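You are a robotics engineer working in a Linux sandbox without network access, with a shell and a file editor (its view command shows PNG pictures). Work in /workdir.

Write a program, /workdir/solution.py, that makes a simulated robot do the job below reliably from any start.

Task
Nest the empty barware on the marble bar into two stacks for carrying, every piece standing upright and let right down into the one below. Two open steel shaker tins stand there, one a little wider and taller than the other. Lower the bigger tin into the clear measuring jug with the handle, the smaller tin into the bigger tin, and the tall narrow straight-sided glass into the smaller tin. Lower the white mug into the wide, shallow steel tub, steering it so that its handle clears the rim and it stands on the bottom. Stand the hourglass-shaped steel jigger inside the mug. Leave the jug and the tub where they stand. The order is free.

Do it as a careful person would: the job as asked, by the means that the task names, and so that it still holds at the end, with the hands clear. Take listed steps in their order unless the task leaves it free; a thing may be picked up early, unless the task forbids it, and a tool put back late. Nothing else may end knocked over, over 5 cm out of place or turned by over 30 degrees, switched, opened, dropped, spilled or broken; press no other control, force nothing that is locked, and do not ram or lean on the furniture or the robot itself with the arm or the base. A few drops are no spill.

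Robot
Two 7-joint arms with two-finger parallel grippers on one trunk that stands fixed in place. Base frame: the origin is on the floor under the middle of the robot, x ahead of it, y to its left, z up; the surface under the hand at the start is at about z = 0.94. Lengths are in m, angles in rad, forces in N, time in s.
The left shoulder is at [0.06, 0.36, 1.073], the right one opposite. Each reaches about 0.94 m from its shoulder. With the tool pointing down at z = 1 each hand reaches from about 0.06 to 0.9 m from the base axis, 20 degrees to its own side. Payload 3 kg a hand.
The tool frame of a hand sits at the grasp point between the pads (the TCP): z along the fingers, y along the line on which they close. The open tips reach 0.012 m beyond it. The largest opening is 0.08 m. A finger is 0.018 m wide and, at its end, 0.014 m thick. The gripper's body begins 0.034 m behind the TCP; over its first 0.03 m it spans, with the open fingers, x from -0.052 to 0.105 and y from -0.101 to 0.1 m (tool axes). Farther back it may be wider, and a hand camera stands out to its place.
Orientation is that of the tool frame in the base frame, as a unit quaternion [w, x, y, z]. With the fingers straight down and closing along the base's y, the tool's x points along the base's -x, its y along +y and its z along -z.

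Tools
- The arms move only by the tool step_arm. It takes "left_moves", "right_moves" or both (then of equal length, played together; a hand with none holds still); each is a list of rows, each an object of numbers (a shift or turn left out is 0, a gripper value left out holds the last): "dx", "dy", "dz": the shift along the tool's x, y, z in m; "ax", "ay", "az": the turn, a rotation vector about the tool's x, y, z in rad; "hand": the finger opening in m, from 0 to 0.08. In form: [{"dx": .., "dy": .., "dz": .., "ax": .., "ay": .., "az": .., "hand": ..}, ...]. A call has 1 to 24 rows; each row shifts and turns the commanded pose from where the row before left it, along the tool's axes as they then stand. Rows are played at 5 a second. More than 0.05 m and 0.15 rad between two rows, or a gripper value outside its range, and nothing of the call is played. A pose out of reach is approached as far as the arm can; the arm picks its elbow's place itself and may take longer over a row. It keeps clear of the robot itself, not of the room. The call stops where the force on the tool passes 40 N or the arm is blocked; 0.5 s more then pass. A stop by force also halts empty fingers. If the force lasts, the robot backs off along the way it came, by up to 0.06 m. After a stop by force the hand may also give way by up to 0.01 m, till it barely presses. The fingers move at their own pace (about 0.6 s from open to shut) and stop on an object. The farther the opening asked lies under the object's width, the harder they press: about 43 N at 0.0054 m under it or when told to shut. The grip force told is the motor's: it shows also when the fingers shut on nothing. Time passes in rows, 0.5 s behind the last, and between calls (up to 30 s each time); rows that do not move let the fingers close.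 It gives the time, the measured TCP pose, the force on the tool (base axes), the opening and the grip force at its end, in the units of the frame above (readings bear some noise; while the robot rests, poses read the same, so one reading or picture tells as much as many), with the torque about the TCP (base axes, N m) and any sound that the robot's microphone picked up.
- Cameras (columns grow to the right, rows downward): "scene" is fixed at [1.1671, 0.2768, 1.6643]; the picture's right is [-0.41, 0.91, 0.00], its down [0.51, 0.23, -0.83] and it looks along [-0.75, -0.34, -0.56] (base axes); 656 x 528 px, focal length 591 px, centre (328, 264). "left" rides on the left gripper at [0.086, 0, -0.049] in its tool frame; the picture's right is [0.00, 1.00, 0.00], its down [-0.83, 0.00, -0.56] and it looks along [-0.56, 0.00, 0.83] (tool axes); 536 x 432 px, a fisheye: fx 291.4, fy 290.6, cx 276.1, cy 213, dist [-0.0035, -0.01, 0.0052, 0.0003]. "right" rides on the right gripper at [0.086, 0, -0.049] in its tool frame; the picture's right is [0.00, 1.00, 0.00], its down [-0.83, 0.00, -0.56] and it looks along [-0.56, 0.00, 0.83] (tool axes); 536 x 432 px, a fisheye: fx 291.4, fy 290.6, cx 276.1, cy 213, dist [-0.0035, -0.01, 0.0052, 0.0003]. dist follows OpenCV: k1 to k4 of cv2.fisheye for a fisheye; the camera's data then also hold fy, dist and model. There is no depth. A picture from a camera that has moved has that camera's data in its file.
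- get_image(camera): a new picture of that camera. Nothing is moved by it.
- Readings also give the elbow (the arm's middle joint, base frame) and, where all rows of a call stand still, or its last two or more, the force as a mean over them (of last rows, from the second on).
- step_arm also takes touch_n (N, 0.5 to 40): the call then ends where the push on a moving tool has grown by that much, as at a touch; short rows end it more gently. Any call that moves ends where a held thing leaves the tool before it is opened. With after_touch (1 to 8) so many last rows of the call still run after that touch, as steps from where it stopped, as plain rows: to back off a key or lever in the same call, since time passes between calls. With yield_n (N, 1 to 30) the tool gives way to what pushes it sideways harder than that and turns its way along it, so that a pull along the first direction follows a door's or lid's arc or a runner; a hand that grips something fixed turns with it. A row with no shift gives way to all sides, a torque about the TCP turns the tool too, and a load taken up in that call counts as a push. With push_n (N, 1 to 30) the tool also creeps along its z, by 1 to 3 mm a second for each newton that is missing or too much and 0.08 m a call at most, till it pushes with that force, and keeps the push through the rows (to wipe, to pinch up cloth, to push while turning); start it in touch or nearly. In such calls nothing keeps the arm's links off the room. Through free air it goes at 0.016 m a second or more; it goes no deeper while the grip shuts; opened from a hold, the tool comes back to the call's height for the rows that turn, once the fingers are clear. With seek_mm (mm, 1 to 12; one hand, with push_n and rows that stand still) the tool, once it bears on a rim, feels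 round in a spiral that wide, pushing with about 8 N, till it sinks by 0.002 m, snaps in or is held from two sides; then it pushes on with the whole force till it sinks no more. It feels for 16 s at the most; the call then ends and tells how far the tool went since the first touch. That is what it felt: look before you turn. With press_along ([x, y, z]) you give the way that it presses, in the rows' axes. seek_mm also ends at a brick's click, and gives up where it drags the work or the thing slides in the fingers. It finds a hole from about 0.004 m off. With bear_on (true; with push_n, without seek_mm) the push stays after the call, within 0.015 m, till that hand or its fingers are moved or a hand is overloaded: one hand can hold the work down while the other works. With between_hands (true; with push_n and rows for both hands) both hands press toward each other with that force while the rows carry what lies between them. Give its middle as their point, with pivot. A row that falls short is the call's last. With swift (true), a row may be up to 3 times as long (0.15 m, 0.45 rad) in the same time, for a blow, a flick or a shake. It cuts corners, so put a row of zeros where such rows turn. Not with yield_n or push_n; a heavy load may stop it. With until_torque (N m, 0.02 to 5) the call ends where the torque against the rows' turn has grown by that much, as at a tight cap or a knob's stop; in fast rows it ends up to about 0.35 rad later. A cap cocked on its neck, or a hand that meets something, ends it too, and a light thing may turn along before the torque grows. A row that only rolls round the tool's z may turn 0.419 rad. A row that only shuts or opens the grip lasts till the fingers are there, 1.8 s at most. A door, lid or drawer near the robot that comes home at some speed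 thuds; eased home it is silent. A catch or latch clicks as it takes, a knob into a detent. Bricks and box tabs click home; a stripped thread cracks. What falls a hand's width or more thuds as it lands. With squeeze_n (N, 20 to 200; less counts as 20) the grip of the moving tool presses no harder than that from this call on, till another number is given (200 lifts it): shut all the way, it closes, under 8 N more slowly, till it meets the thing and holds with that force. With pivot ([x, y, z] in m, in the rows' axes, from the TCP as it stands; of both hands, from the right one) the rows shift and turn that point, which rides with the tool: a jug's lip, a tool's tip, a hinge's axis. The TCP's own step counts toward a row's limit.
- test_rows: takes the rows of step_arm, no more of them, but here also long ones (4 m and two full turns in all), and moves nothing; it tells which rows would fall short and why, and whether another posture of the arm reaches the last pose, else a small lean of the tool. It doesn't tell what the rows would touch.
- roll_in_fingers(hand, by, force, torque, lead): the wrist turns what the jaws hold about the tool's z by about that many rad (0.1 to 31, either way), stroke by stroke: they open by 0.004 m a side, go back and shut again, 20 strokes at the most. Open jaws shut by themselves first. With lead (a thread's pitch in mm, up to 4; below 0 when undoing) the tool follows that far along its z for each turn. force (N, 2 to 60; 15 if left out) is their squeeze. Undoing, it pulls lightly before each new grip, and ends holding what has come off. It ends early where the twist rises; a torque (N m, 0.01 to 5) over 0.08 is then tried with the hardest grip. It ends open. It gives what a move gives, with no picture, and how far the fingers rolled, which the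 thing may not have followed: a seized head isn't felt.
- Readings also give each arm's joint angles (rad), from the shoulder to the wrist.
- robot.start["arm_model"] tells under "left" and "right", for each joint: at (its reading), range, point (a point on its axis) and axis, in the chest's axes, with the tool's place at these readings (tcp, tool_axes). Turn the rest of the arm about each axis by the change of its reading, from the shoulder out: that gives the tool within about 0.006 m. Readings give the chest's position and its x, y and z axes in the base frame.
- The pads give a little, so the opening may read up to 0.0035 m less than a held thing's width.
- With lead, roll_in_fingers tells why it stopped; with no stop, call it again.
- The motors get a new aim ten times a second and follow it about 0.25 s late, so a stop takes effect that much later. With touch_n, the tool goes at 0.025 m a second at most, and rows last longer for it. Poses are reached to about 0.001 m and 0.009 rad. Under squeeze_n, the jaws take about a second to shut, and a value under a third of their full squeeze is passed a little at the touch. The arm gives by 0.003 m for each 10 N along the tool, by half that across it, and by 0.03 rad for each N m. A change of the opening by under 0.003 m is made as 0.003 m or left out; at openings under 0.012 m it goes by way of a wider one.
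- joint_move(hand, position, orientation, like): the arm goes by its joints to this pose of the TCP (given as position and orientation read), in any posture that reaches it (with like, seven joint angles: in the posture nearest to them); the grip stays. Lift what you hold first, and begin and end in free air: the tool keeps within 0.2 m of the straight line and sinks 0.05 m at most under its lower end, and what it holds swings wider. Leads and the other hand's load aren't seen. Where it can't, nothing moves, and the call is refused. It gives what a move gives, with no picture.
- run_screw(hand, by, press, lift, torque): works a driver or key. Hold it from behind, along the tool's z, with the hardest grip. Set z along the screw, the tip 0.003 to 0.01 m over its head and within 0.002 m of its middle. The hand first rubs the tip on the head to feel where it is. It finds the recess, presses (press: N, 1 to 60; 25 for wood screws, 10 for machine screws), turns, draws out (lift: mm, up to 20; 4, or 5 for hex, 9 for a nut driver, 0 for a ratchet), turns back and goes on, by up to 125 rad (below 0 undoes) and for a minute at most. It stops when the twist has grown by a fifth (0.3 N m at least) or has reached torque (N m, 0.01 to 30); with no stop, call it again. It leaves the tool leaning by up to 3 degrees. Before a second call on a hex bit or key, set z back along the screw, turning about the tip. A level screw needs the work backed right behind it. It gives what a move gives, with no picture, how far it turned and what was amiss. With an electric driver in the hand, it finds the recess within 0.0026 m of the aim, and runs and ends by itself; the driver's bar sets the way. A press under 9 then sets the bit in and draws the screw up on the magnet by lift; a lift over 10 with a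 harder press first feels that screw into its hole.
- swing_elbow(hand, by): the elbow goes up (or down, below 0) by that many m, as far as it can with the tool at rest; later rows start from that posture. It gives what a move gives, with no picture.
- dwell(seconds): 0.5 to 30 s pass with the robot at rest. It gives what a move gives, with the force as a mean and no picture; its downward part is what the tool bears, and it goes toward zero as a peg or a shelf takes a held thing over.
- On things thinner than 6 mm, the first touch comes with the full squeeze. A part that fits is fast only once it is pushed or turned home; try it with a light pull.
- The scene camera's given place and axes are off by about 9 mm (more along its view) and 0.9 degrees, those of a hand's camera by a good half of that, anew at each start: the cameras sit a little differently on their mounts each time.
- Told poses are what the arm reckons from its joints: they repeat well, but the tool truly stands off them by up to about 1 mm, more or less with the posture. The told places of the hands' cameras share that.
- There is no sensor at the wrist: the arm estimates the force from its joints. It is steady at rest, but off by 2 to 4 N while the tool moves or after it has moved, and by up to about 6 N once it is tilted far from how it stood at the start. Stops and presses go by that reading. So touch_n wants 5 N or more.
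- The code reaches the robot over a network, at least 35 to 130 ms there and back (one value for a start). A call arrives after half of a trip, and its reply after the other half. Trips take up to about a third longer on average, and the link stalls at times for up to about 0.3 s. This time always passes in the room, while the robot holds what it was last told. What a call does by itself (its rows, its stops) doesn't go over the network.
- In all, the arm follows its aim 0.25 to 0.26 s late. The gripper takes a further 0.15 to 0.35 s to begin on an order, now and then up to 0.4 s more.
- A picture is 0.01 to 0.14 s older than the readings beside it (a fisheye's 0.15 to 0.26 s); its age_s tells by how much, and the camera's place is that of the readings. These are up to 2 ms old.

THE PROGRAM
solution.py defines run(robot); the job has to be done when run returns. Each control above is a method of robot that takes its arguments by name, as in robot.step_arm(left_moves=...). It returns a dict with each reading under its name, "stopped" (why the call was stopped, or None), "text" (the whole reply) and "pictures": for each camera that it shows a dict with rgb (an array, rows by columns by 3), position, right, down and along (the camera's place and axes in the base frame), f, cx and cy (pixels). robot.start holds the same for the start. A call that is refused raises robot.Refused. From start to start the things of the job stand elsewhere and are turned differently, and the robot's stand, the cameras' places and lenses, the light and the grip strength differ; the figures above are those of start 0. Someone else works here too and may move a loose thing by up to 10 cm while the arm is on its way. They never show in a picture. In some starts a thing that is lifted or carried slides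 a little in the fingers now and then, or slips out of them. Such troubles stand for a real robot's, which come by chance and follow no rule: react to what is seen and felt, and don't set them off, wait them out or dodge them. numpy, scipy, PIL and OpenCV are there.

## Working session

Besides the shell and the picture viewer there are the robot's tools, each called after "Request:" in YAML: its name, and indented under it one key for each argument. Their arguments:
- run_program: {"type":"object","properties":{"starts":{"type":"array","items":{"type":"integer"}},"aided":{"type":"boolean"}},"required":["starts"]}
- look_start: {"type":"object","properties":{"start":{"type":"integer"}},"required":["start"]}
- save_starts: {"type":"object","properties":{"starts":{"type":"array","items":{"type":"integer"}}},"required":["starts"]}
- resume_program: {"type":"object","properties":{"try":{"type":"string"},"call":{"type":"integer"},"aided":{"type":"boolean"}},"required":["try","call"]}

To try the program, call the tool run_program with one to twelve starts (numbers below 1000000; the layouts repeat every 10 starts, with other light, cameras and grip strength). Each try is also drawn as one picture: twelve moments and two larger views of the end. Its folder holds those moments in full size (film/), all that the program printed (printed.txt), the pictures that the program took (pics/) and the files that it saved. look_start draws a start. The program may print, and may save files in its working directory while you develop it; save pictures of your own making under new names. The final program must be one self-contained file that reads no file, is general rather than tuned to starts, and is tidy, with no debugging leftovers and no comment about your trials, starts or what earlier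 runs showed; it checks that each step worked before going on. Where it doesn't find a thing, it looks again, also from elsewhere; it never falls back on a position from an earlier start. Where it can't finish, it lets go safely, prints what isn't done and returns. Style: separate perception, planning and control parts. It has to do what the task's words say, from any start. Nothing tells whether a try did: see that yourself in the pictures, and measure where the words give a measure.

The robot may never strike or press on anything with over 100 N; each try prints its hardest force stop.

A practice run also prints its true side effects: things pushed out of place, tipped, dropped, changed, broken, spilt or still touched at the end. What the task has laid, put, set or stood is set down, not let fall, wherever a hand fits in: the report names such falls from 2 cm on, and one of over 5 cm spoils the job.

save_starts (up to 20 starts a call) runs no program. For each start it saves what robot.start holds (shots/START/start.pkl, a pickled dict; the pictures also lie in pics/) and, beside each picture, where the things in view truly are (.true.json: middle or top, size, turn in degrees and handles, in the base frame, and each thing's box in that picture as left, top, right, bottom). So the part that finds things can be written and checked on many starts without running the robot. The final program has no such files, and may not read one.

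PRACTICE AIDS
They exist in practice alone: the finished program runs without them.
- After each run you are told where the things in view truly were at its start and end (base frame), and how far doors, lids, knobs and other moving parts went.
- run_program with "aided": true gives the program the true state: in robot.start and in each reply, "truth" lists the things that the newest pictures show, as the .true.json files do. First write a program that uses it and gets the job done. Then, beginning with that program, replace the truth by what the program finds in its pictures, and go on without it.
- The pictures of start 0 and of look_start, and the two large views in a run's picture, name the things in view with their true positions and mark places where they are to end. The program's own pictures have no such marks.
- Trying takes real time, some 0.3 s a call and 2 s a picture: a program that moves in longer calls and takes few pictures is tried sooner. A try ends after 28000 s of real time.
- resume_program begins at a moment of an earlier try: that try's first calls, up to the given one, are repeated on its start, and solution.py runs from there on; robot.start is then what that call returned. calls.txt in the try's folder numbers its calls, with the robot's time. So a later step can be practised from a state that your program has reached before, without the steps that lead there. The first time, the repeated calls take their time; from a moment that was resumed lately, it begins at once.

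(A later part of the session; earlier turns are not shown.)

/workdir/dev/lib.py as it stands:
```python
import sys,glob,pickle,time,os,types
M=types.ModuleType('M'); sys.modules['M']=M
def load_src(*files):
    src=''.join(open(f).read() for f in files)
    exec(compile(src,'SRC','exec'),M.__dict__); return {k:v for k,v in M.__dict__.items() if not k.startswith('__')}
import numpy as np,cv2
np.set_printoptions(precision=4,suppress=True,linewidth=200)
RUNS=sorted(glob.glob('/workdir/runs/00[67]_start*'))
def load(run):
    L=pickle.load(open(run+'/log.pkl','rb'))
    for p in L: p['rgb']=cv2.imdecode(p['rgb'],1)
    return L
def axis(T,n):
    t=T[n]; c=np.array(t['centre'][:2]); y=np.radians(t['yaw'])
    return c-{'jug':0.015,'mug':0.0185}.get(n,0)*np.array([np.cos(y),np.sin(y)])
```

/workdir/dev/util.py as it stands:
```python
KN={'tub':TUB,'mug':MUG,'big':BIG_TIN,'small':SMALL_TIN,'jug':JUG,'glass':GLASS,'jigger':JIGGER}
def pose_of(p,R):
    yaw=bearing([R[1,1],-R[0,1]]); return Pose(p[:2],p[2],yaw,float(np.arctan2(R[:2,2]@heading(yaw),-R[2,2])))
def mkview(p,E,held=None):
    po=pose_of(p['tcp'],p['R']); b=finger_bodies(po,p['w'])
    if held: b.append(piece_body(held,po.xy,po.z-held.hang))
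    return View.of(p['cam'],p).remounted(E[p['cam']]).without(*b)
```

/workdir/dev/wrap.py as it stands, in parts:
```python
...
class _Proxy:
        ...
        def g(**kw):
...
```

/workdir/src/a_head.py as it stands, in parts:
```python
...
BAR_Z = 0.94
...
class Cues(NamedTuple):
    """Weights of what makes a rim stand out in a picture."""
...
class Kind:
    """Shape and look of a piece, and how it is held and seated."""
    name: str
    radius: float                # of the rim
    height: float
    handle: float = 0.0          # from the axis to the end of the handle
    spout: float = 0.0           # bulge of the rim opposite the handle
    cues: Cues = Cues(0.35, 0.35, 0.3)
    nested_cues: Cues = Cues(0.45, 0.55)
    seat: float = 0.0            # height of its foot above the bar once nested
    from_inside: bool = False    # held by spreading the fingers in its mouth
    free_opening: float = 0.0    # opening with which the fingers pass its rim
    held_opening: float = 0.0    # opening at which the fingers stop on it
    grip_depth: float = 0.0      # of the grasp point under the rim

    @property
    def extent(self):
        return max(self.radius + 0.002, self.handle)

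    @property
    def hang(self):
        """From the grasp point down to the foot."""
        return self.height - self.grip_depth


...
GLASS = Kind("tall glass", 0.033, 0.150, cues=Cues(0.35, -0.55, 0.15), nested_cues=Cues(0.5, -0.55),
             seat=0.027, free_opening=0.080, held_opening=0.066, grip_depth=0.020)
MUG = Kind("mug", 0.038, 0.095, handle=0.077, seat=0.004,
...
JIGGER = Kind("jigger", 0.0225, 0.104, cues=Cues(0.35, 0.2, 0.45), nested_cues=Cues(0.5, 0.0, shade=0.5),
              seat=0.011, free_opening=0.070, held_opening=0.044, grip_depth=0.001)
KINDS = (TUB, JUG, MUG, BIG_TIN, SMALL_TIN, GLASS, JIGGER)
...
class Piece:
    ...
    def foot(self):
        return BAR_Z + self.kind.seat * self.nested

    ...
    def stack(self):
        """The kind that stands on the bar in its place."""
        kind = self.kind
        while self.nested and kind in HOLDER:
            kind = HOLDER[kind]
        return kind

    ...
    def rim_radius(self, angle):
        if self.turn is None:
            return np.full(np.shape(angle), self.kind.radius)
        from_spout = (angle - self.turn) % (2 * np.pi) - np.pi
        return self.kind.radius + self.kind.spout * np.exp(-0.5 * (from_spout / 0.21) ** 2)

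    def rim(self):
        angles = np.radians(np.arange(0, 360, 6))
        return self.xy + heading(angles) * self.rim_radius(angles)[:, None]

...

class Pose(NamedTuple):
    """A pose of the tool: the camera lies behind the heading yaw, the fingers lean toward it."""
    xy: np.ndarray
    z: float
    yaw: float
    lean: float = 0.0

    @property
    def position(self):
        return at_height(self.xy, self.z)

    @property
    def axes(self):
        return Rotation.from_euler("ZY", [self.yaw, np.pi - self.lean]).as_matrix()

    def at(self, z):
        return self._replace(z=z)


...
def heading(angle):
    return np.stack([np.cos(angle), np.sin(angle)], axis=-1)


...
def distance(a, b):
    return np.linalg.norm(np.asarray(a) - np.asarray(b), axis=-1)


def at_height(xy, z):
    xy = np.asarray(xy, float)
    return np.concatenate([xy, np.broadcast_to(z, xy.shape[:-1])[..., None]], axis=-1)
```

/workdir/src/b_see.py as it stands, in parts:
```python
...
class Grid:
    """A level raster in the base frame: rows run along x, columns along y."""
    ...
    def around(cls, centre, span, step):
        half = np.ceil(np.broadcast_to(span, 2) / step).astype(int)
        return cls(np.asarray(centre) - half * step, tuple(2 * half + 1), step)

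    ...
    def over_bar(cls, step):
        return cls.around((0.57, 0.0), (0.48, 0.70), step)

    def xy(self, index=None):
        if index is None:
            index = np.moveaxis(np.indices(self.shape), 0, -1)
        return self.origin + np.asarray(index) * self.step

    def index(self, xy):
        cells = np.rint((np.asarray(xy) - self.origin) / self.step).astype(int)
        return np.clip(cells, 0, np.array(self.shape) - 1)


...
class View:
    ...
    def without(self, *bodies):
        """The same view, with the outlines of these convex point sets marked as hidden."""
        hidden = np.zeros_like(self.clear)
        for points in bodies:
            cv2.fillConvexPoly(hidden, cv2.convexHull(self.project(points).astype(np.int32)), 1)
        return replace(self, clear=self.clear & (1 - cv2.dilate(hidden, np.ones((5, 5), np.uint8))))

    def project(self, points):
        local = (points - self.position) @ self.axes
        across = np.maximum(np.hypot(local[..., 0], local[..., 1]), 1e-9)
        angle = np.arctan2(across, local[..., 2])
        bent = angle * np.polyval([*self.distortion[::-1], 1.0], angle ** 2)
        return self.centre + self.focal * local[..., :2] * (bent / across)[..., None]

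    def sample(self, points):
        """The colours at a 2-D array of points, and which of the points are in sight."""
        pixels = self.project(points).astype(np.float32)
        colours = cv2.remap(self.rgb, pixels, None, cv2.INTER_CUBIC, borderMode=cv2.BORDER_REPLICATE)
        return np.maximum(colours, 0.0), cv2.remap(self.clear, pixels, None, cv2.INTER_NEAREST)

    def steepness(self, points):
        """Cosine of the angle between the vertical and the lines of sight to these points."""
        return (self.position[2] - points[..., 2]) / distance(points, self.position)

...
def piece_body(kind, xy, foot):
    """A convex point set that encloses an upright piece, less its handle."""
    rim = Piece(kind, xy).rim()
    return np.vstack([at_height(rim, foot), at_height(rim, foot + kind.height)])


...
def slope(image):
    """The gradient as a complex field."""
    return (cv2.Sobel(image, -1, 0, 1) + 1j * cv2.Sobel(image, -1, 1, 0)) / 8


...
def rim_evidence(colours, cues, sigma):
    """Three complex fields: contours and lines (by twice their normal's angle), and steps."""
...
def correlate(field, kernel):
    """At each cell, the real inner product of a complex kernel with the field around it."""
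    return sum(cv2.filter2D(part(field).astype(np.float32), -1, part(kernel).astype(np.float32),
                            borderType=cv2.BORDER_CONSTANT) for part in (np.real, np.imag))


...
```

Request:
run_program:
  starts: [60,61,62,63,64,65,66,67,68,69]
  aided: true

```text
start 60: the program ran to its end; ended at 271 s after 175 calls; force stops 0; side effects: jigger tipped; picture: runs/013_start60/film.png
truly, at the start (base frame, m): extra large spare shaker tin middle [0.418, 0.056, 0.997], turned 61.0 degrees; measuring jug middle [0.378, -0.126, 1.012], turned -173.0 degrees; shaker tin middle [0.735, -0.045, 0.99], turned -38.0 degrees; tall spoon glass middle [0.363, 0.288, 1.015], turned 15.0 degrees; mug middle [0.416, -0.284, 0.987], turned 54.0 degrees; steel ice tub middle [0.638, -0.282, 0.976], turned 166.0 degrees; steel jigger middle [0.658, 0.1, 0.992], turned -35.0 degrees
truly, at the end (base frame, m): extra large spare shaker tin middle [0.393, -0.124, 1.001], turned 63.0 degrees; measuring jug middle [0.378, -0.126, 1.012], turned -173.0 degrees; shaker tin middle [0.393, -0.124, 0.999], turned -28.0 degrees; tall spoon glass middle [0.364, 0.29, 1.015], turned 15.0 degrees; mug middle [0.637, -0.283, 0.991], turned 52.0 degrees; steel ice tub middle [0.638, -0.282, 0.976], turned 166.0 degrees; steel jigger middle [0.682, 0.19, 0.962], turned -44.0 degrees; coaster middle [0.44, -0.58, 0.943], turned -78.0 degrees
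truly, parts that move: white flip lid turns from 0 (shut) to 165 (open) degrees: -0 at the start, -0 to -0 on the way, -0 at the end; linen drawer slides from 0 (shut) to 330 (open) mm: 0 at the start, 0 to 0 on the way, 0 at the end
Not done: the jigger is not in the mug.
Not done: the tall glass is not in the smaller tin.

start 61: the program ran to its end; ended at 284 s after 180 calls; force stops 0; side effects: jigger tipped; spoon glass tipped; picture: runs/013_start61/film.png
truly, at the start (base frame, m): extra large spare shaker tin middle [0.232, 0.043, 0.997], turned 122.0 degrees; measuring jug middle [0.435, -0.072, 1.012], turned -101.0 degrees; shaker tin middle [0.617, 0.177, 0.99], turned -84.0 degrees; tall spoon glass middle [0.408, 0.422, 1.015], turned -160.0 degrees; mug middle [0.244, -0.377, 0.987], turned 35.0 degrees; steel ice tub middle [0.634, -0.158, 0.976], turned 148.0 degrees; steel jigger middle [0.513, 0.135, 0.992], turned -139.0 degrees
truly, at the end (base frame, m): extra large spare shaker tin middle [0.441, -0.056, 1.001], turned 102.0 degrees; measuring jug middle [0.435, -0.072, 1.012], turned -101.0 degrees; shaker tin middle [0.44, -0.056, 0.999], turned -125.0 degrees; tall spoon glass middle [0.289, 0.41, 0.972], turned 20.0 degrees; mug middle [0.632, -0.161, 0.991], turned 63.0 degrees; steel ice tub middle [0.634, -0.158, 0.976], turned 148.0 degrees; steel jigger middle [0.577, 0.125, 0.962], turned -101.0 degrees; coaster middle [0.39, -0.53, 0.943], turned -78.0 degrees; bar spoon middle [0.514, 0.518, 0.945], turned -86.0 degrees
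truly, parts that move: white flip lid turns from 0 (shut) to 165 (open) degrees: -0 at the start, -0 to -0 on the way, -0 at the end; coaster drawer slides from 0 (shut) to 330 (open) mm: 0 at the start, 0 to 0 on the way, 0 at the end
Not done: the jigger is not in the mug.
Not done: the tall glass is not in the smaller tin.

start 62: the program ran to its end; ended at 295 s after 185 calls; force stops 0; side effects: jigger tipped; spoon glass tipped; picture: runs/013_start62/film.png
truly, at the start (base frame, m): extra large spare shaker tin middle [0.505, -0.014, 0.997], turned -160.0 degrees; measuring jug middle [0.351, 0.039, 1.012], turned -89.0 degrees; shaker tin middle [0.642, 0.289, 0.99], turned -106.0 degrees; tall spoon glass middle [0.47, 0.275, 1.015], turned -142.0 degrees; mug middle [0.399, -0.205, 0.987], turned 58.0 degrees; steel ice tub middle [0.623, -0.216, 0.976], turned -174.0 degrees; steel jigger middle [0.656, -0.078, 0.992], turned -97.0 degrees
truly, at the end (base frame, m): extra large spare shaker tin middle [0.352, 0.056, 1.001], turned -128.0 degrees; measuring jug middle [0.351, 0.039, 1.012], turned -89.0 degrees; shaker tin middle [0.352, 0.056, 0.999], turned -144.0 degrees; tall spoon glass middle [0.449, 0.305, 0.972], turned 25.0 degrees; mug middle [0.62, -0.217, 0.991], turned 50.0 degrees; steel ice tub middle [0.623, -0.216, 0.976], turned -174.0 degrees; steel jigger middle [0.701, -0.009, 0.962], turned -154.0 degrees; coaster middle [0.49, -0.43, 0.943], turned -78.0 degrees
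truly, parts that move: white flip lid turns from 0 (shut) to 165 (open) degrees: -0 at the start, -0 to -0 on the way, -0 at the end
Not done: the jigger is not in the mug.
Not done: the tall glass is not in the smaller tin.

start 63: the program ran to its end; ended at 302 s after 187 calls; force stops 0; side effects: jigger tipped; spoon glass tipped; picture: runs/013_start63/film.png
truly, at the start (base frame, m): extra large spare shaker tin middle [0.533, 0.157, 0.997], turned -84.0 degrees; measuring jug middle [0.507, -0.098, 1.012], turned -20.0 degrees; shaker tin middle [0.719, 0.262, 0.99], turned 84.0 degrees; tall spoon glass middle [0.366, 0.135, 1.015], turned 84.0 degrees; mug middle [0.325, -0.276, 0.987], turned 180.0 degrees; steel ice tub middle [0.717, -0.272, 0.976], turned 6.0 degrees; steel jigger middle [0.779, 0.106, 0.992], turned 70.0 degrees; steel pourer middle [0.977, 0.103, 1.257], turned -88.0 degrees
truly, at the end (base frame, m): extra large spare shaker tin middle [0.494, -0.095, 1.001], turned -104.0 degrees; measuring jug middle [0.507, -0.098, 1.012], turned -19.0 degrees; shaker tin middle [0.493, -0.095, 0.999], turned 46.0 degrees; tall spoon glass middle [0.469, 0.212, 0.972], turned 84.0 degrees; mug middle [0.72, -0.273, 0.991], turned 171.0 degrees; steel ice tub middle [0.717, -0.272, 0.976], turned 6.0 degrees; steel jigger middle [0.686, 0.121, 0.962], turned -174.0 degrees; coaster middle [0.49, -0.53, 0.943], turned -78.0 degrees
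truly, parts that move: white flip lid turns from 0 (shut) to 165 (open) degrees: -0 at the start, -0 to -0 on the way, -0 at the end; coaster drawer slides from 0 (shut) to 330 (open) mm: 0 at the start, 0 to 0 on the way, 0 at the end
Not done: the jigger is not in the mug.
Not done: the tall glass is not in the smaller tin.

start 64: the program ran to its end; ended at 291 s after 176 calls; force stops 0; side effects: jigger tipped; spoon glass tipped; picture: runs/013_start64/film.png
truly, at the start (base frame, m): extra large spare shaker tin middle [0.309, 0.047, 0.997], turned -24.0 degrees; measuring jug middle [0.406, -0.193, 1.012], turned -96.0 degrees; shaker tin middle [0.685, -0.108, 0.99], turned 97.0 degrees; tall spoon glass middle [0.266, 0.211, 1.015], turned -148.0 degrees; mug middle [0.242, -0.288, 0.987], turned 19.0 degrees; steel ice tub middle [0.593, -0.278, 0.976], turned 1.0 degrees; steel jigger middle [0.577, -0.139, 0.992], turned -75.0 degrees; steel ice tongs middle [0.56, -0.522, 0.951], turned -82.0 degrees
truly, at the end (base frame, m): extra large spare shaker tin middle [0.407, -0.178, 1.001], turned -56.0 degrees; measuring jug middle [0.406, -0.193, 1.012], turned -96.0 degrees; shaker tin middle [0.406, -0.178, 0.999], turned 97.0 degrees; tall spoon glass middle [0.349, 0.295, 0.972], turned -56.0 degrees; mug middle [0.592, -0.276, 0.991], turned 3.0 degrees; steel ice tub middle [0.593, -0.278, 0.976], turned 1.0 degrees; steel jigger middle [0.573, -0.028, 0.962], turned -104.0 degrees; coaster middle [0.39, -0.53, 0.943], turned -78.0 degrees; bar spoon middle [0.514, 0.518, 0.945], turned -86.0 degrees; steel ice tongs middle [0.56, -0.522, 0.951], turned -82.0 degrees
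truly, parts that move: white flip lid turns from 0 (shut) to 165 (open) degrees: -0 at the start, -0 to -0 on the way, -0 at the end; coaster drawer slides from 0 (shut) to 330 (open) mm: 0 at the start, 0 to 0 on the way, 0 at the end
Not done: the jigger is not in the mug.
Not done: the tall glass is not in the smaller tin.

start 65: the program ran to its end; ended at 289 s after 184 calls; force stops 0; side effects: jigger tipped; spoon glass tipped; picture: runs/013_start65/film.png
truly, at the start (base frame, m): extra large spare shaker tin middle [0.339, 0.169, 0.997], turned 157.0 degrees; measuring jug middle [0.401, -0.134, 1.012], turned -26.0 degrees; shaker tin middle [0.653, -0.02, 0.99], turned 86.0 degrees; tall spoon glass middle [0.388, 0.304, 1.015], turned -108.0 degrees; mug middle [0.424, -0.309, 0.987], turned 129.0 degrees; steel ice tub middle [0.675, -0.326, 0.976], turned 173.0 degrees; steel jigger middle [0.677, -0.133, 0.992], turned -84.0 degrees; bar spoon middle [0.565, 0.368, 0.945], turned -86.0 degrees
truly, at the end (base frame, m): extra large spare shaker tin middle [0.388, -0.125, 1.001], turned 130.0 degrees; measuring jug middle [0.401, -0.134, 1.012], turned -26.0 degrees; shaker tin middle [0.387, -0.124, 0.999], turned 92.0 degrees; tall spoon glass middle [0.504, 0.27, 0.972], turned 36.0 degrees; mug middle [0.676, -0.328, 0.991], turned 127.0 degrees; steel ice tub middle [0.675, -0.326, 0.976], turned 173.0 degrees; steel jigger middle [0.636, -0.064, 0.962], turned -170.0 degrees; coaster middle [0.44, -0.68, 0.943], turned -78.0 degrees
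truly, parts that move: white flip lid turns from 0 (shut) to 165 (open) degrees: -0 at the start, -0 to -0 on the way, -0 at the end; kitchen scale tare button slides from 0 (shut) to 2 (open) mm: -0 at the start, -0 to -0 on the way, -0 at the end
Not done: the jigger is not in the mug.
Not done: the tall glass is not in the smaller tin.

start 66: the program ran to its end; ended at 301 s after 185 calls; force stops 0; side effects: jigger tipped; spoon glass tipped; bar spoon tipped; bar spoon was pushed out of place; picture: runs/013_start66/film.png
truly, at the start (base frame, m): extra large spare shaker tin middle [0.386, 0.397, 0.997], turned -121.0 degrees; measuring jug middle [0.306, 0.099, 1.012], turned 135.0 degrees; shaker tin middle [0.578, 0.243, 0.99], turned -107.0 degrees; tall spoon glass middle [0.401, 0.277, 1.015], turned -105.0 degrees; mug middle [0.284, -0.224, 0.987], turned -82.0 degrees; steel ice tub middle [0.642, -0.154, 0.976], turned 162.0 degrees; steel jigger middle [0.599, 0.036, 0.992], turned 175.0 degrees; bar spoon middle [0.515, 0.518, 0.945], turned -86.0 degrees
truly, at the end (base frame, m): extra large spare shaker tin middle [0.315, 0.088, 1.001], turned -98.0 degrees; measuring jug middle [0.306, 0.099, 1.012], turned 135.0 degrees; shaker tin middle [0.315, 0.086, 0.999], turned -142.0 degrees; tall spoon glass middle [0.459, 0.35, 0.972], turned 7.0 degrees; mug middle [0.643, -0.152, 0.991], turned -97.0 degrees; steel ice tub middle [0.642, -0.154, 0.976], turned 162.0 degrees; steel jigger middle [0.586, 0.125, 0.962], turned -120.0 degrees; coaster middle [0.39, -0.53, 0.943], turned -78.0 degrees; bar spoon middle [0.522, 0.518, 0.943], turned -77.0 degrees
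truly, parts that move: white flip lid turns from 0 (shut) to 165 (open) degrees: -0 at the start, -0 to -0 on the way, -0 at the end; coaster drawer slides from 0 (shut) to 330 (open) mm: 0 at the start, 0 to 0 on the way, 0 at the end
Not done: the jigger is not in the mug.
Not done: the tall glass is not in the smaller tin.

start 67: the program crashed; ended at 198 s after 111 calls; force stops 0; side effects: jigger is still touched; picture: runs/013_start67/film.png
truly, at the start (base frame, m): extra large spare shaker tin middle [0.384, 0.38, 0.997], turned -103.0 degrees; measuring jug middle [0.463, -0.002, 1.012], turned 146.0 degrees; shaker tin middle [0.649, 0.074, 0.99], turned -2.0 degrees; tall spoon glass middle [0.365, 0.169, 1.015], turned -20.0 degrees; mug middle [0.395, -0.33, 0.987], turned 58.0 degrees; steel ice tub middle [0.78, -0.179, 0.976], turned 29.0 degrees; steel jigger middle [0.63, -0.055, 0.992], turned 78.0 degrees
truly, at the end (base frame, m): extra large spare shaker tin middle [0.476, -0.008, 1.001], turned -147.0 degrees; measuring jug middle [0.463, -0.002, 1.012], turned 146.0 degrees; shaker tin middle [0.475, -0.008, 0.999], turned -17.0 degrees; tall spoon glass middle [0.365, 0.169, 1.015], turned -20.0 degrees; mug middle [0.779, -0.182, 0.991], turned 70.0 degrees; steel ice tub middle [0.78, -0.179, 0.976], turned 29.0 degrees; steel jigger middle [0.63, -0.055, 0.992], turned 78.0 degrees; steel ice tongs middle [0.66, -0.4, 0.951], turned -82.0 degrees; lemon juice bottle middle [0.968, 0.008, 1.025], turned -90.0 degrees; steel screw cap middle [0.968, 0.008, 1.104], turned -90.0 degrees; grenadine bottle middle [0.984, -0.047, 1.03], turned -65.0 degrees; white flip lid middle [0.983, -0.047, 1.123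], turned to -0.0 degrees (shut 0.0, open 165.0); small white bowl middle [0.972, -0.157, 0.957], turned -90.0 degrees; gin bottle middle [0.977, 0.103, 1.087], turned -88.0 degrees; steel pourer middle [0.977, 0.103, 1.257], turned -88.0 degrees
truly, parts that move: white flip lid turns from 0 (shut) to 165 (open) degrees: -0 at the start, -0 to -0 on the way, -0 at the end
Traceback (most recent call last):
  File "solution.py", line 1071, in run
    try: _run(P)
         ~~~~^^^
  File "solution.py", line 999, in run
    stage()
    ~~~~~^^
  File "solution.py", line 1095, in _work
    try: self.nest(k) if k.from_inside else _topple(self,k,rng); break
                                            ~~~~~~~^^^^^^^^^^^^
  File "solution.py", line 1087, in _topple
    A.follow({h:path+[p]},STEADY); A.set_fingers(h,0.08); self.grip=None
                ~~~~^~~~
TypeError: unsupported operand type(s) for +: 'NoneType' and 'list'

start 68: the program ran to its end; ended at 282 s after 182 calls; force stops 0; side effects: jigger tipped; spoon glass tipped; picture: runs/013_start68/film.png
truly, at the start (base frame, m): extra large spare shaker tin middle [0.467, 0.323, 0.997], turned -26.0 degrees; measuring jug middle [0.377, -0.092, 1.012], turned 81.0 degrees; shaker tin middle [0.648, 0.223, 0.99], turned 61.0 degrees; tall spoon glass middle [0.343, 0.341, 1.015], turned -145.0 degrees; mug middle [0.431, -0.372, 0.987], turned 124.0 degrees; steel ice tub middle [0.628, -0.13, 0.976], turned 50.0 degrees; steel jigger middle [0.787, 0.103, 0.992], turned -150.0 degrees; bar spoon middle [0.614, 0.518, 0.945], turned -86.0 degrees
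truly, at the end (base frame, m): extra large spare shaker tin middle [0.374, -0.105, 1.001], turned -33.0 degrees; measuring jug middle [0.377, -0.092, 1.012], turned 81.0 degrees; shaker tin middle [0.374, -0.106, 0.999], turned 18.0 degrees; tall spoon glass middle [0.459, 0.241, 0.972], turned -149.0 degrees; mug middle [0.628, -0.131, 0.991], turned 150.0 degrees; steel ice tub middle [0.628, -0.13, 0.976], turned 50.0 degrees; steel jigger middle [0.816, 0.174, 0.964], turned 163.0 degrees; coaster middle [0.49, -0.53, 0.943], turned -78.0 degrees
truly, parts that move: white flip lid turns from 0 (shut) to 165 (open) degrees: -0 at the start, -0 to -0 on the way, -0 at the end
Not done: the jigger is not in the mug.
Not done: the tall glass is not in the smaller tin.

start 69: the program ran to its end; ended at 367 s after 234 calls; force stops 0; side effects: jigger tipped; spoon glass tipped; picture: runs/013_start69/film.png
truly, at the start (base frame, m): extra large spare shaker tin middle [0.484, 0.147, 0.997], turned 109.0 degrees; measuring jug middle [0.424, -0.214, 1.012], turned 64.0 degrees; shaker tin middle [0.66, -0.182, 0.99], turned 88.0 degrees; tall spoon glass middle [0.579, 0.361, 1.015], turned 68.0 degrees; mug middle [0.422, -0.415, 0.987], turned -130.0 degrees; steel ice tub middle [0.836, -0.419, 0.976], turned -37.0 degrees; steel jigger middle [0.786, 0.019, 0.992], turned 160.0 degrees
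truly, at the end (base frame, m): extra large spare shaker tin middle [0.415, -0.226, 1.001], turned 79.0 degrees; measuring jug middle [0.424, -0.214, 1.012], turned 64.0 degrees; shaker tin middle [0.414, -0.226, 0.999], turned 97.0 degrees; tall spoon glass middle [0.514, 0.39, 0.972], turned -71.0 degrees; mug middle [0.84, -0.419, 0.991], turned -144.0 degrees; steel ice tub middle [0.836, -0.419, 0.976], turned -37.0 degrees; steel jigger middle [0.71, -0.044, 0.962], turned 147.0 degrees; coaster middle [0.54, -0.58, 0.943], turned -78.0 degrees
truly, parts that move: white flip lid turns from 0 (shut) to 165 (open) degrees: -0 at the start, -0 to -0 on the way, -0 at the end
Not done: the jigger is not in the mug.
Not done: the tall glass is not in the smaller tin.
```

```bash
cd /workdir; grep -E 'TOPPLED|SETBACK' runs/013_*/trace.txt | sed "s/runs.013_start//; s/.trace.txt//; s/'name.*'centre'//; s/'size.*'tilt/tilt/; s/, 'foot.*//" | cut -c1-130
```

```text
60:SETBACK stopped in row 18 (right hand): the held thing left the tool; the commanded pose is now the measured one
60:SETBACK stopped in row 4 (left hand): the held thing left the tool; the commanded pose is now the measured one
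61:SETBACK stopped in row 9 (right hand): the held thing left the tool; the commanded pose is now the measured one
61:TOPPLED glass -63 {: [0.289, 0.41, 0.972], tilt': 89
62:SETBACK the arm fell short
62:TOPPLED glass 114 {: [0.449, 0.305, 0.972], tilt': 89
63:TOPPLED jigger -82 {: [0.686, 0.121, 0.962], tilt': 89
63:TOPPLED glass -6 {: [0.469, 0.212, 0.972], tilt': 89
64:SETBACK stopped in row 15 (right hand): the held thing left the tool; the commanded pose is now the measured one
64:SETBACK stopped in row 7 (left hand): the held thing left the tool; the commanded pose is now the measured one
65:TOPPLED jigger 99 {: [0.636, -0.064, 0.962], tilt': 89
65:TOPPLED glass -58 {: [0.504, 0.27, 0.972], tilt': 89
66:TOPPLED jigger -34 {: [0.586, 0.125, 0.962], tilt': 89
66:TOPPLED glass -74 {: [0.459, 0.35, 0.972], tilt': 89
68:SETBACK stopped in row 5 (left hand): the held thing left the tool; the commanded pose is now the measured one
68:TOPPLED glass -59 {: [0.459, 0.241, 0.972], tilt': 89
69:SETBACK the smaller tin is not seen where it was
69:TOPPLED jigger -124 {: [0.71, -0.044, 0.962], tilt': 89
69:TOPPLED glass 22 {: [0.514, 0.39, 0.972], tilt': 89
```

```bash
cd /workdir; for s in 60 61 62 64 68; do echo $s; grep -B3 SETBACK runs/013_start$s/trace.txt | grep -vE 'SETBACK|test|lower|^--' | sed 's/F \[[^]]*\] elb [0-9.]*//; s/pick_up.//' | cut -c1-140; done
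cd dev; cat > v_diff.py <<'E'
from lib import *
globals().update(load_src('../src/a_head.py','../src/b_see.py','util.py'))
def cases():
    for run in ['/workdir/runs/009_start39','/workdir/runs/011_start42']+sorted(glob.glob('/workdir/runs/013_*')):
        L=load(run); E=pickle.load(open(run+'/cal.pkl','rb'))
        if '013' not in run or len(L)<45: continue
        A=L[:18]; B=L[-22:-4]
        yield run,A,B,L[-4:],E
if __name__=='__main__':
    ims={'jigger':[],'glass':[]}
    for run,A,B,C,E in cases():
        for n in ims:
            t=B[-1]['truth'][n]
            if t['tilt']<50: continue
            c=np.array(t['centre']); g=Grid.around(c[:2],0.11,0.001); P=at_height(g.xy(),c[2]); S=0; W=1e-3; one=None
            for a,b in zip(A,B):
                va,vb=mkview(a,E),mkview(b,E); Q=vb.position+(P-vb.position)*((BAR_Z-vb.position[2])/(c[2]-vb.position[2]))
                va=va.without(*[piece_body(KN[m],axis(A[-1]['truth'],m),BAR_Z) for m in KN])
                ca,sa=va.sample(Q); cb,sb=vb.sample(Q); w=(sa*sb*np.clip((vb.steepness(P)-0.65)/0.25,0,1))[...,None]
                d=np.log(cb+8)-np.log(ca+8); S=S+w*d; W=W+w
                if one is None or w.sum()>one[0]: one=(w.sum(),d*(w>0))
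            ims[n].append(np.clip(128+250*np.vstack([S/W,one[1]]),0,255))
    cv2.imwrite('../v/diff.png',np.vstack([np.hstack(v[:6]) for v in ims.values()]).astype(np.uint8)[...,::-1])
E
python3 v_diff.py
```

```text
60
 185.2 r set_fingers 5 [0.6604, 0.1013, 1.0436] w 0.0445   
 189.3 r  23 [0.6118, 0.1166, 1.071] w 0.0009  held jigger off [70.2 73.4] dz -58.0 tilt 89 stopped in row 18 (right hand): the held thing l
 210.1 l set_fingers 5 [0.3652, 0.2884, 1.0703] w 0.0673   
 211.4 l  24 [0.3645, 0.288, 1.1463] w 0.0087  held glass off [-0.5  2. ] dz -76.3 tilt 0 stopped in row 4 (left hand): the held thing left 
61
 192.4 r set_fingers 5 [0.5148, 0.1385, 1.0422] w 0.0445   
 195.0 r  24 [0.5126, 0.1414, 1.2268] w 0.0  held jigger off [ 64.4 -16.4] dz -213.8 tilt 89 stopped in row 9 (right hand): the held thing l
62
 201.6 r set_fingers 5 [0.7011, 0.0063, 1.0368] w 0.0798  held jigger off [ -0.1 -15.3] dz -23.8 tilt 89 
 203.6 r  7 [0.7272, -0.0401, 1.1762] w 0.0798   
 204.3 r  1 [0.7261, -0.0418, 1.1778] w 0.0798   
64
 198.2 r set_fingers 5 [0.5791, -0.1376, 1.043] w 0.0438   
 201.9 r  24 [0.6457, -0.0141, 1.2285] w 0.0003  held jigger off [-73.7 -12.9] dz -213.5 tilt 87 stopped in row 15 (right hand): the held th
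 222.3 l set_fingers 5 [0.2669, 0.2117, 1.0699] w 0.0666   
 224.3 l  24 [0.2663, 0.2128, 1.2254] w 0.036  held glass off [79.7 78.2] dz -190.4 tilt 82 stopped in row 7 (left hand): the held thing lef
68
 197.2 l set_fingers 5 [0.788, 0.1042, 1.043] w 0.0441   
 198.5 l  24 [0.7876, 0.1045, 1.1287] w 0.0342  held jigger off [28.4 69.5] dz -112.7 tilt 86 stopped in row 5 (left hand): the held thing l
```

View /workdir/v/diff.png

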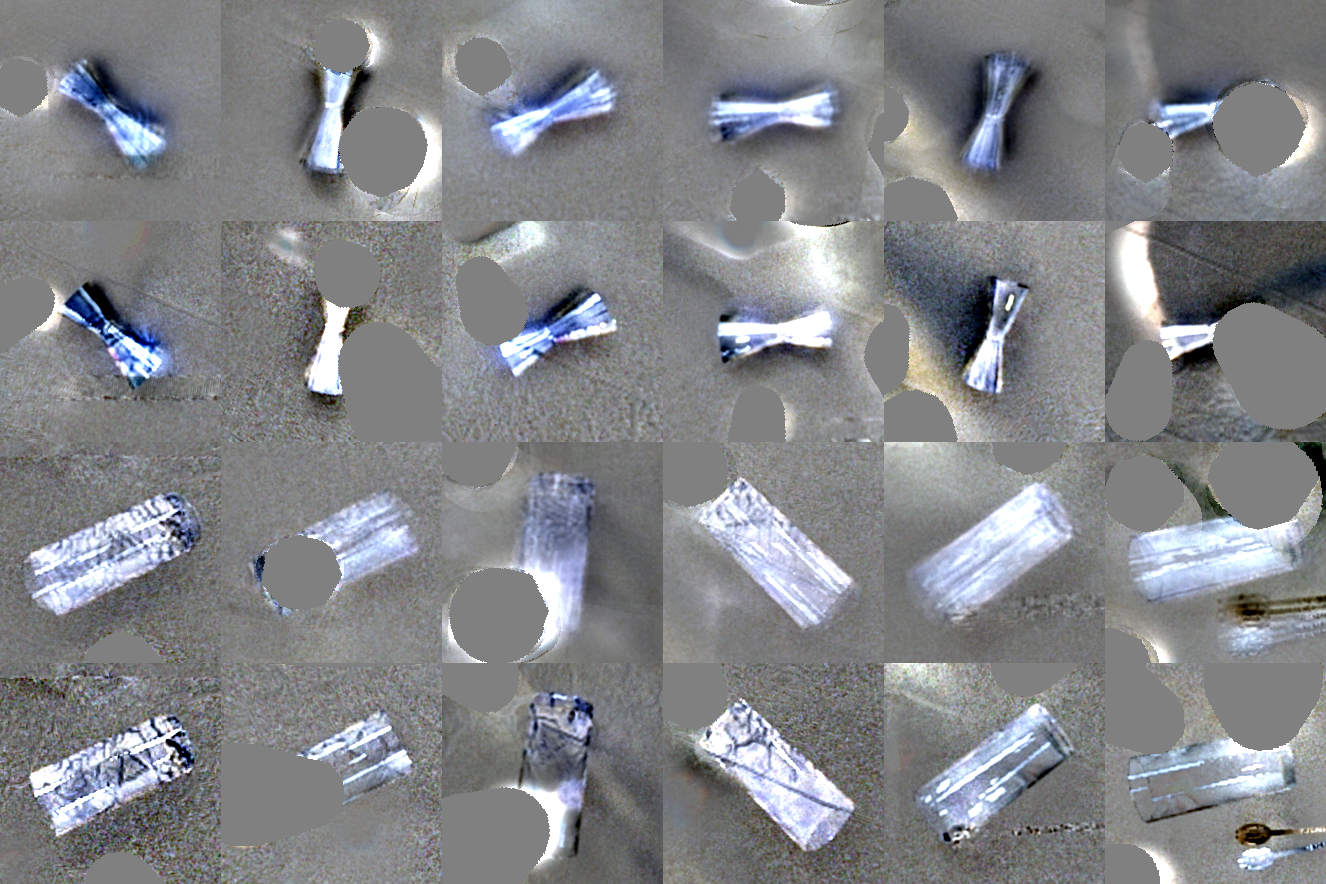

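```bash
cd /workdir/dev; cat > v_close.py <<'E'
from v_diff import *
import re
ims={'jigger':[],'glass':[]}
for run,A,B,C,E in cases():
    D=dict(re.findall(r'TOPPLED (\w+) (-?\d+)',open(run+'/trace.txt').read()))
    for n,cs in (('jigger',C[:2]),('glass',C[2:])):
        if n not in D: continue
        c=np.array(B[-1]['truth'][n]['centre']); d=np.radians(int(D[n])); sc=0.00045 if n=='jigger' else 0.00065
        j,i=np.meshgrid(np.arange(-160,160),np.arange(-90,90)); P=at_height(c[:2]+sc*(j[...,None]*heading(d)-i[...,None]*heading(d+np.pi/2)),c[2])
        ims[n].append(np.vstack([np.clip(255*(mkview(p,E).sample(P)[0]/255)**0.7,0,255) for p in cs]))
cv2.imwrite('../v/close.png',np.vstack([np.hstack(v[:4]) for v in ims.values()]).astype(np.uint8)[...,::-1])
E
python3 v_close.py
```

```text
(no output)
```

View /workdir/v/close.png

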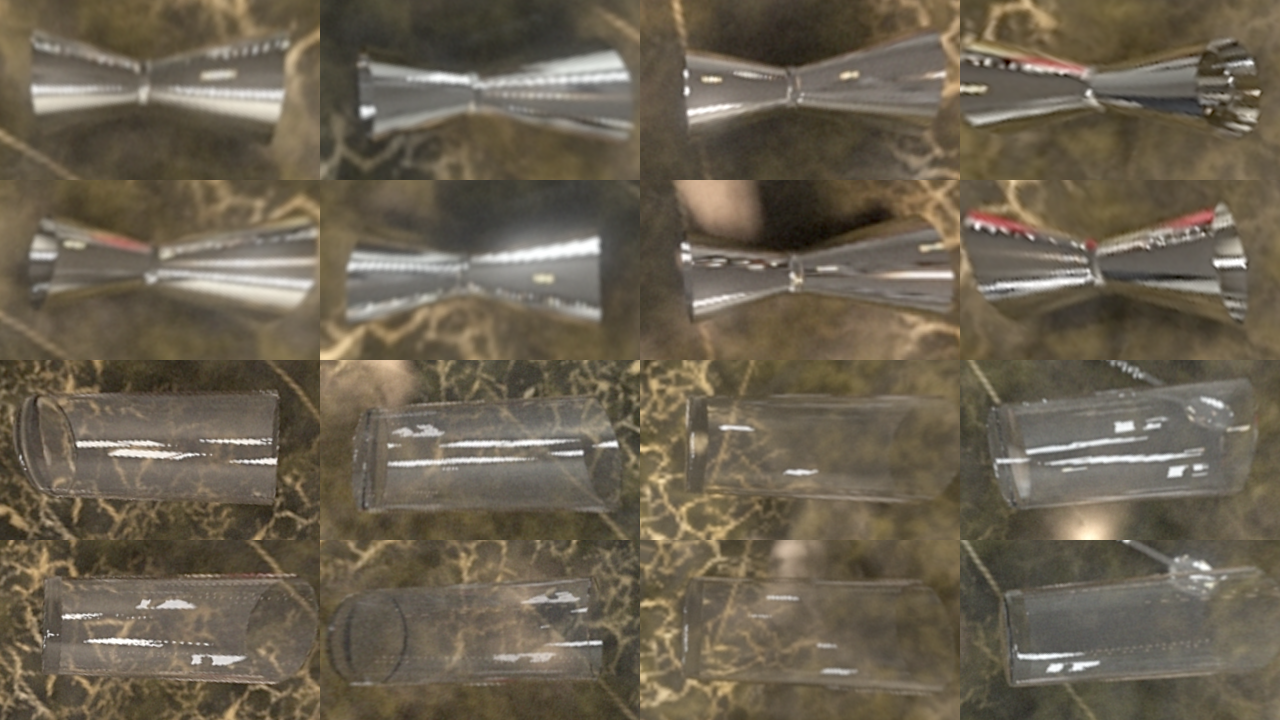

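```bash
cd /workdir && python3 - <<'E'
p='src/a_head.py'; s=open(p).read()
s=s.replace('''    grip_depth: float = 0.0      # of the grasp point under the rim
''','''    grip_depth: float = 0.0      # of the grasp point under the rim
    profile: tuple = ()          # heights and radii of its rings, if the jaws can take it lying
''')
s=s.replace("held_opening=0.066, grip_depth=0.020)","held_opening=0.066, grip_depth=0.020,\n             profile=((0.0, 0.031), (0.010, 0.0312), (0.150, 0.034)))")
s=s.replace("held_opening=0.044, grip_depth=0.001)","held_opening=0.044, grip_depth=0.001,\n              profile=((0.0, 0.0215), (0.047, 0.009), (0.104, 0.0228)))")
s=s.replace('''    def rim(self):
''','''    def beyond(self, offsets):
        """How far places, given as complex offsets from its middle, lie outside its rim."""
        return np.abs(offsets) - self.rim_radius(np.angle(offsets))

    def rim(self):
''')
s=s.replace('''class Pose(NamedTuple):''','''class Fallen(Piece):
    """A piece that lies on its side: xy is its middle, turn the bearing of its mouth."""

    @property
    def top(self):
        return BAR_Z + 2 * self.kind.radius

    def axis(self, heights):
        """Points on its axis, so far from its foot."""
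        along = np.multiply.outer(np.subtract(heights, self.kind.height / 2), heading(self.turn))
        return at_height(self.xy + along, BAR_Z + self.kind.radius)

    def surface(self, heights, angles):
        """Points on its wall, so far from its foot and so far round from the top to its left."""
        heights, angles = np.broadcast_arrays(heights, angles)
        outward = at_height(np.multiply.outer(np.sin(angles), heading(self.turn + np.pi / 2)), np.cos(angles))
        return self.axis(heights) + np.interp(heights, *zip(*self.kind.profile))[..., None] * outward

    def beyond(self, offsets):
        local = offsets * np.exp(-1j * self.turn)
        radius = np.interp(local.real + self.kind.height / 2, *zip(*self.kind.profile))
        return np.maximum(np.abs(local.imag) - radius, np.abs(local.real) - self.kind.height / 2)

    def crest(self):
        return self.surface(np.linspace(0, self.kind.height, 9)[:, None], np.linspace(-1.6, 1.6, 7)).reshape(-1, 3)


class Pose(NamedTuple):''')
open(p,'w').write(s)
E
cd dev; cat > t_fall.py <<'E'
from lib import *
import re
globals().update(load_src('../src/a_head.py','../src/b_see.py','util.py'))
def cases():
    for run in ['/workdir/runs/009_start39','/workdir/runs/011_start42']+sorted(glob.glob('/workdir/runs/013_*')):
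        L=load(run); E=pickle.load(open(run+'/cal.pkl','rb'))
        if len(L)<45: continue
        B=L[-22:-4] if '013' in run else [p for p in L if 'recover/survey' in p['tag']][:18]
        D=dict(re.findall(r'TOPPLED (\w+) (-?\d+)',open(run+'/trace.txt').read()))
        for n,C in (('jigger',L[-4:-2]),('glass',L[-2:])):
            T=B[-1]['truth']
            if T[n]['tilt']>50: yield run[-2:],n,T,[mkview(p,E) for p in B],[mkview(p,E) for p in C] if '013' in run else [],D.get(n)
if __name__=='__main__':
  out={}
  for name,n,T,V,C,d in cases():
    t0=time.time(); k=KN[n]; g=Grid.over_bar(0.002); plane=at_height(g.xy(),BAR_Z+k.radius); ev=np.zeros((3,*g.shape),np.complex64); W=np.zeros(g.shape,np.float32)
    for v in V:
        lo,hi=g.index(v.position[:2]-0.35),g.index(v.position[:2]+0.35)+1; part=np.s_[lo[0]:hi[0],lo[1]:hi[1]]
        col,seen=v.sample(plane[part]); w=cv2.erode(seen,np.ones((7,7),np.uint8))*np.clip((v.steepness(plane[part])-0.72)/0.22,0,1).astype(np.float32)
        ev[(...,*part)]+=w*rim_evidence(col,Cues(1,0,1),0.8); W[part]+=w
    off=Grid.around((0,0),k.height/2+0.02,g.step).xy()@[1,1j]; S=[]; turns=np.radians(np.arange(0,180,6))
    for turn in turns:
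        b=Fallen(k,np.zeros(2),turn=turn).beyond(off); nm=slope(b); nm/=np.abs(nm)+1e-12; band=np.exp(-.5*((b-0.001)/0.002)**2); band/=band.sum(); den=correlate(W,band)+0.3
        S.append([correlate(ev[0],band*nm**2)/den,correlate(ev[2],band*nm)/den])
    S=np.array(S); dist=distance(g.xy(),T[n]['centre'][:2]); free=np.all([distance(g.xy(),axis(T,m))>KN[m].radius+0.03 for m in KN if m!=n],axis=0); r=[]
    for a in (1,0.5,0.25,0):
        s=a*S[:,0]+(1-a)*S[:,1]; m=s.max(0); r.append('%.2f/%.2f/%.2f'%(m[dist<0.012].max(),m[(dist>0.08)&(dist<0.3)&free].max(),m[(dist>0.08)&free].max()))
        if a==0.25: i=np.unravel_index((s*(dist<0.08)).argmax(),s.shape); out[name,n]=(g.xy(i[1:]),turns[i[0]]); r.append('(%.0fmm %.0f %s)'%(1000*dist[i[1:]],np.degrees(turns[i[0]]),d))
    print(name,n,*r,'%.0fs'%(time.time()-t0))
  pickle.dump(out,open('coarse.pkl','wb'))
E
python3 t_fall.py
```

```text
39 jigger 0.29/0.25/0.35 0.37/0.25/0.30 0.42/0.33/0.34 (9mm 96 None) 0.47/0.41/0.42 4s
42 glass 0.35/0.46/0.46 0.44/0.37/0.37 0.48/0.36/0.36 (5mm 96 None) 0.53/0.38/0.38 4s
60 jigger 0.30/0.29/0.37 0.39/0.26/0.28 0.46/0.29/0.30 (4mm 48 None) 0.52/0.36/0.37 3s
61 jigger 0.40/0.27/0.37 0.42/0.26/0.32 0.44/0.29/0.32 (6mm 162 None) 0.46/0.36/0.38 3s
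61 glass 0.43/0.37/0.37 0.47/0.31/0.33 0.50/0.34/0.36 (2mm 114 -63) 0.54/0.38/0.39 3s
62 jigger 0.35/0.28/0.36 0.46/0.20/0.29 0.53/0.26/0.33 (5mm 114 None) 0.60/0.34/0.41 3s
62 glass 0.37/0.32/0.38 0.49/0.30/0.31 0.56/0.30/0.33 (4mm 114 114) 0.64/0.32/0.37 4s
63 jigger 0.36/0.28/0.35 0.43/0.26/0.29 0.48/0.30/0.30 (7mm 90 -82) 0.53/0.38/0.40 3s
63 glass 0.41/0.33/0.40 0.46/0.27/0.34 0.48/0.28/0.36 (1mm 174 -6) 0.51/0.36/0.39 4s
64 jigger 0.39/0.28/0.36 0.38/0.26/0.34 0.39/0.30/0.34 (4mm 168 None) 0.40/0.36/0.40 4s
64 glass 0.46/0.53/0.60 0.51/0.43/0.43 0.54/0.41/0.41 (1mm 48 None) 0.57/0.43/0.45 4s
65 jigger 0.40/0.30/0.36 0.47/0.26/0.30 0.51/0.29/0.32 (8mm 102 99) 0.54/0.35/0.40 4s
65 glass 0.47/0.38/0.44 0.53/0.37/0.37 0.56/0.38/0.38 (0mm 126 -58) 0.60/0.40/0.40 4s
66 jigger 0.40/0.28/0.33 0.46/0.27/0.28 0.50/0.29/0.30 (5mm 156 -34) 0.54/0.38/0.39 4s
66 glass 0.50/0.32/0.41 0.54/0.31/0.33 0.57/0.34/0.38 (2mm 102 -74) 0.59/0.40/0.43 3s
68 jigger 0.37/0.29/0.40 0.38/0.24/0.28 0.45/0.31/0.32 (8mm 66 None) 0.54/0.39/0.41 3s
68 glass 0.31/0.38/0.43 0.44/0.31/0.35 0.51/0.30/0.36 (1mm 126 -59) 0.58/0.35/0.41 3s
69 jigger 0.30/0.28/0.39 0.41/0.27/0.32 0.48/0.31/0.33 (4mm 60 -124) 0.55/0.38/0.42 3s
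69 glass 0.50/0.37/0.41 0.55/0.27/0.33 0.58/0.31/0.33 (3mm 18 22) 0.62/0.35/0.36 4s
```

```bash
cd /workdir/dev; cat > t_fine.py <<'E'
from t_fall import *
from scipy.optimize import minimize
from scipy.ndimage import map_coordinates
CO=pickle.load(open('coarse.pkl','rb'))
def parts(piece,view,ev):
    eye=view.position-piece.axis(piece.kind.height/2); a=np.arctan2(eye[:2]@heading(piece.turn+np.pi/2),eye[2]); H=piece.kind.height
    half=np.arccos(piece.kind.radius/np.hypot(eye[:2]@heading(piece.turn+np.pi/2),eye[2]))
    hs=np.linspace(0,H,31); cur=[piece.surface(hs,a+half),piece.surface(hs[::-1],a-half)]+[piece.surface(h,a+np.linspace(-half,half,31)) for h,_ in piece.kind.profile]
    px=view.project(np.array(cur)); mid=((px[:,1:]+px[:,:-1])/2).astype(np.float32); t=np.diff(px,axis=1)@[1j,1]; nm=1j*t/np.abs(t)
    f=cv2.remap(ev,mid,None,cv2.INTER_LINEAR).view(np.complex64); seen=cv2.remap(view.clear,mid,None,cv2.INTER_NEAREST)
    e=((f[...,0]*np.conj(nm**2)).real*seen).mean(1); s=((f[:2,:,1]*np.conj(nm[:2])).real*seen[:2]).mean()
    return np.array([s,e[:2].mean(),*e[2:]])
def fields(v,sig):
    e=rim_evidence(v.rgb,Cues(1,0,1),sig); return np.ascontiguousarray(np.stack([e[0],e[2]],-1).astype(np.complex64)).view(np.float32)
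WT=np.array([.25,.25,.15,.2,.15])
def fit(piece,V,EV):
    x=np.zeros(3); mk=lambda x: replace(piece,xy=piece.xy+0.003*x[:2],turn=piece.turn+0.05*x[2])
    for ev in EV:
        r=minimize(lambda x:-np.mean([parts(mk(x),v,e)@WT for v,e in zip(V,ev)]),x,method='Nelder-Mead',options=dict(initial_simplex=x+np.vstack([np.zeros(3),np.eye(3)]),xatol=0.05,fatol=1e-3)); x=r.x
    return -r.fun,mk(x),np.mean([parts(mk(x),v,e) for v,e in zip(V,ev)],0)
if __name__=='__main__':
  keep={'jigger':[],'glass':[]}
  for name,n,T,V,C,d in cases():
    xy,turn=CO[name,n]; o=[]
    for VV in (C,sorted(V,key=lambda v:-v.steepness(at_height(xy,0.97))*v.sample(at_height(Grid.around(xy,.07,.02).xy(),.97))[1].mean())[:5]):
        if not VV: continue
        EV=[[fields(v,s) for v in VV] for s in (3,1.2)]
        R=sorted([fit(Fallen(KN[n],xy,turn=turn+f),VV,EV) for f in (0,np.pi)],key=lambda r:-r[0]); p=R[0][1]
        o.append('%.2f/%.2f e%.1f t%.0f'%(R[0][0],R[1][0],1000*distance(p.xy,T[n]['centre'][:2]),(np.degrees(p.turn)+180)%360-180))
        if VV is C: o.append(str(R[0][2].round(2))); keep[n].append((p,VV,EV[-1]))
    print(name,n,d,*o)
  for n,K in keep.items():
    k=KN[n]; x0=np.array(k.profile).ravel()
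    def f(x):
        kk=replace(k,profile=tuple(map(tuple,(x0+0.001*x).reshape(-1,2)))); return -np.mean([parts(replace(p,kind=kk),v,e)@WT for p,V,E in K for v,e in zip(V,E)])
    r=minimize(f,np.zeros(6),method='Nelder-Mead',options=dict(initial_simplex=np.vstack([np.zeros(6),np.eye(6)]),xatol=.05)); print(n,x0+0.001*r.x,-f(np.zeros(6)),-r.fun)
E
time python3 t_fine.py
```

```text
39 jigger None 0.41/0.38 e7.5 t100
42 glass None 0.60/0.47 e0.7 t-81
60 jigger None 0.29/0.22 e5.8 t-142 [ 0.67  0.59  0.41 -0.3  -0.18] 0.32/0.28 e3.8 t49
61 jigger None 0.26/0.19 e2.4 t-14 [0.35 0.49 0.11 0.16 0.03] 0.35/0.30 e0.8 t-9
61 glass -63 0.64/0.47 e1.8 t-64 [0.89 0.65 0.22 0.5  0.83] 0.46/0.36 e0.8 t-65
62 jigger None 0.32/0.29 e1.1 t117 [ 0.18  1.02  0.25 -0.27  0.24] 0.39/0.33 e0.8 t116
62 glass 114 0.59/0.33 e2.0 t116 [0.83 0.67 0.57 0.51 0.18] 0.54/0.39 e1.1 t116
63 jigger -82 0.34/0.23 e1.6 t-84 [ 0.31  0.77  0.19 -0.13  0.47] 0.29/0.29 e2.0 t103
63 glass -6 0.65/0.45 e2.0 t-8 [0.72 0.68 0.47 0.61 0.69] 0.52/0.39 e1.5 t-7
64 jigger None 0.39/0.26 e1.0 t164 [0.12 1.02 0.47 0.02 0.24] 0.34/0.30 e1.2 t166
64 glass None 0.67/0.48 e1.8 t45 [0.82 0.89 0.21 0.27 1.05] 0.59/0.43 e1.3 t45
65 jigger 99 0.31/0.29 e3.0 t105 [ 0.43  0.76 -0.18 -0.17  0.5 ] 0.40/0.28 e2.8 t-75
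65 glass -58 0.71/0.50 e0.3 t-53 [0.64 0.98 0.7  0.33 0.88] 0.62/0.46 e0.6 t-53
66 jigger -34 0.28/0.28 e3.7 t-23 [ 0.47  0.49 -0.09  0.09  0.25] 0.35/0.29 e2.0 t-29
66 glass -74 0.68/0.42 e1.0 t-77 [0.82 0.91 0.35 0.51 0.63] 0.61/0.50 e0.2 t-77
68 jigger None 0.32/0.17 e14.5 t56 [ 0.66  0.48  0.18  0.19 -0.17] 0.28/0.20 e9.5 t58
68 glass -59 0.63/0.42 e1.3 t-56 [0.86 0.75 0.54 0.34 0.56] 0.55/0.42 e1.1 t-56
69 jigger -124 0.25/0.24 e4.8 t-119 [ 0.57  0.62 -0.17 -0.   -0.13] 0.37/0.34 e2.6 t-121
69 glass 22 0.57/0.42 e1.1 t18 [0.71 0.68 0.55 0.36 0.45] 0.58/0.44 e1.0 t19
jigger [-0.0005  0.0207  0.0471  0.0085  0.1046  0.0229] 0.3091871325310002 0.3298758817014783
glass [-0.0002  0.0295  0.01    0.0298  0.1501  0.0341] 0.6429177197941054 0.672538112070161
real	0m18.747s
user	0m18.492s
sys	0m0.384s
```

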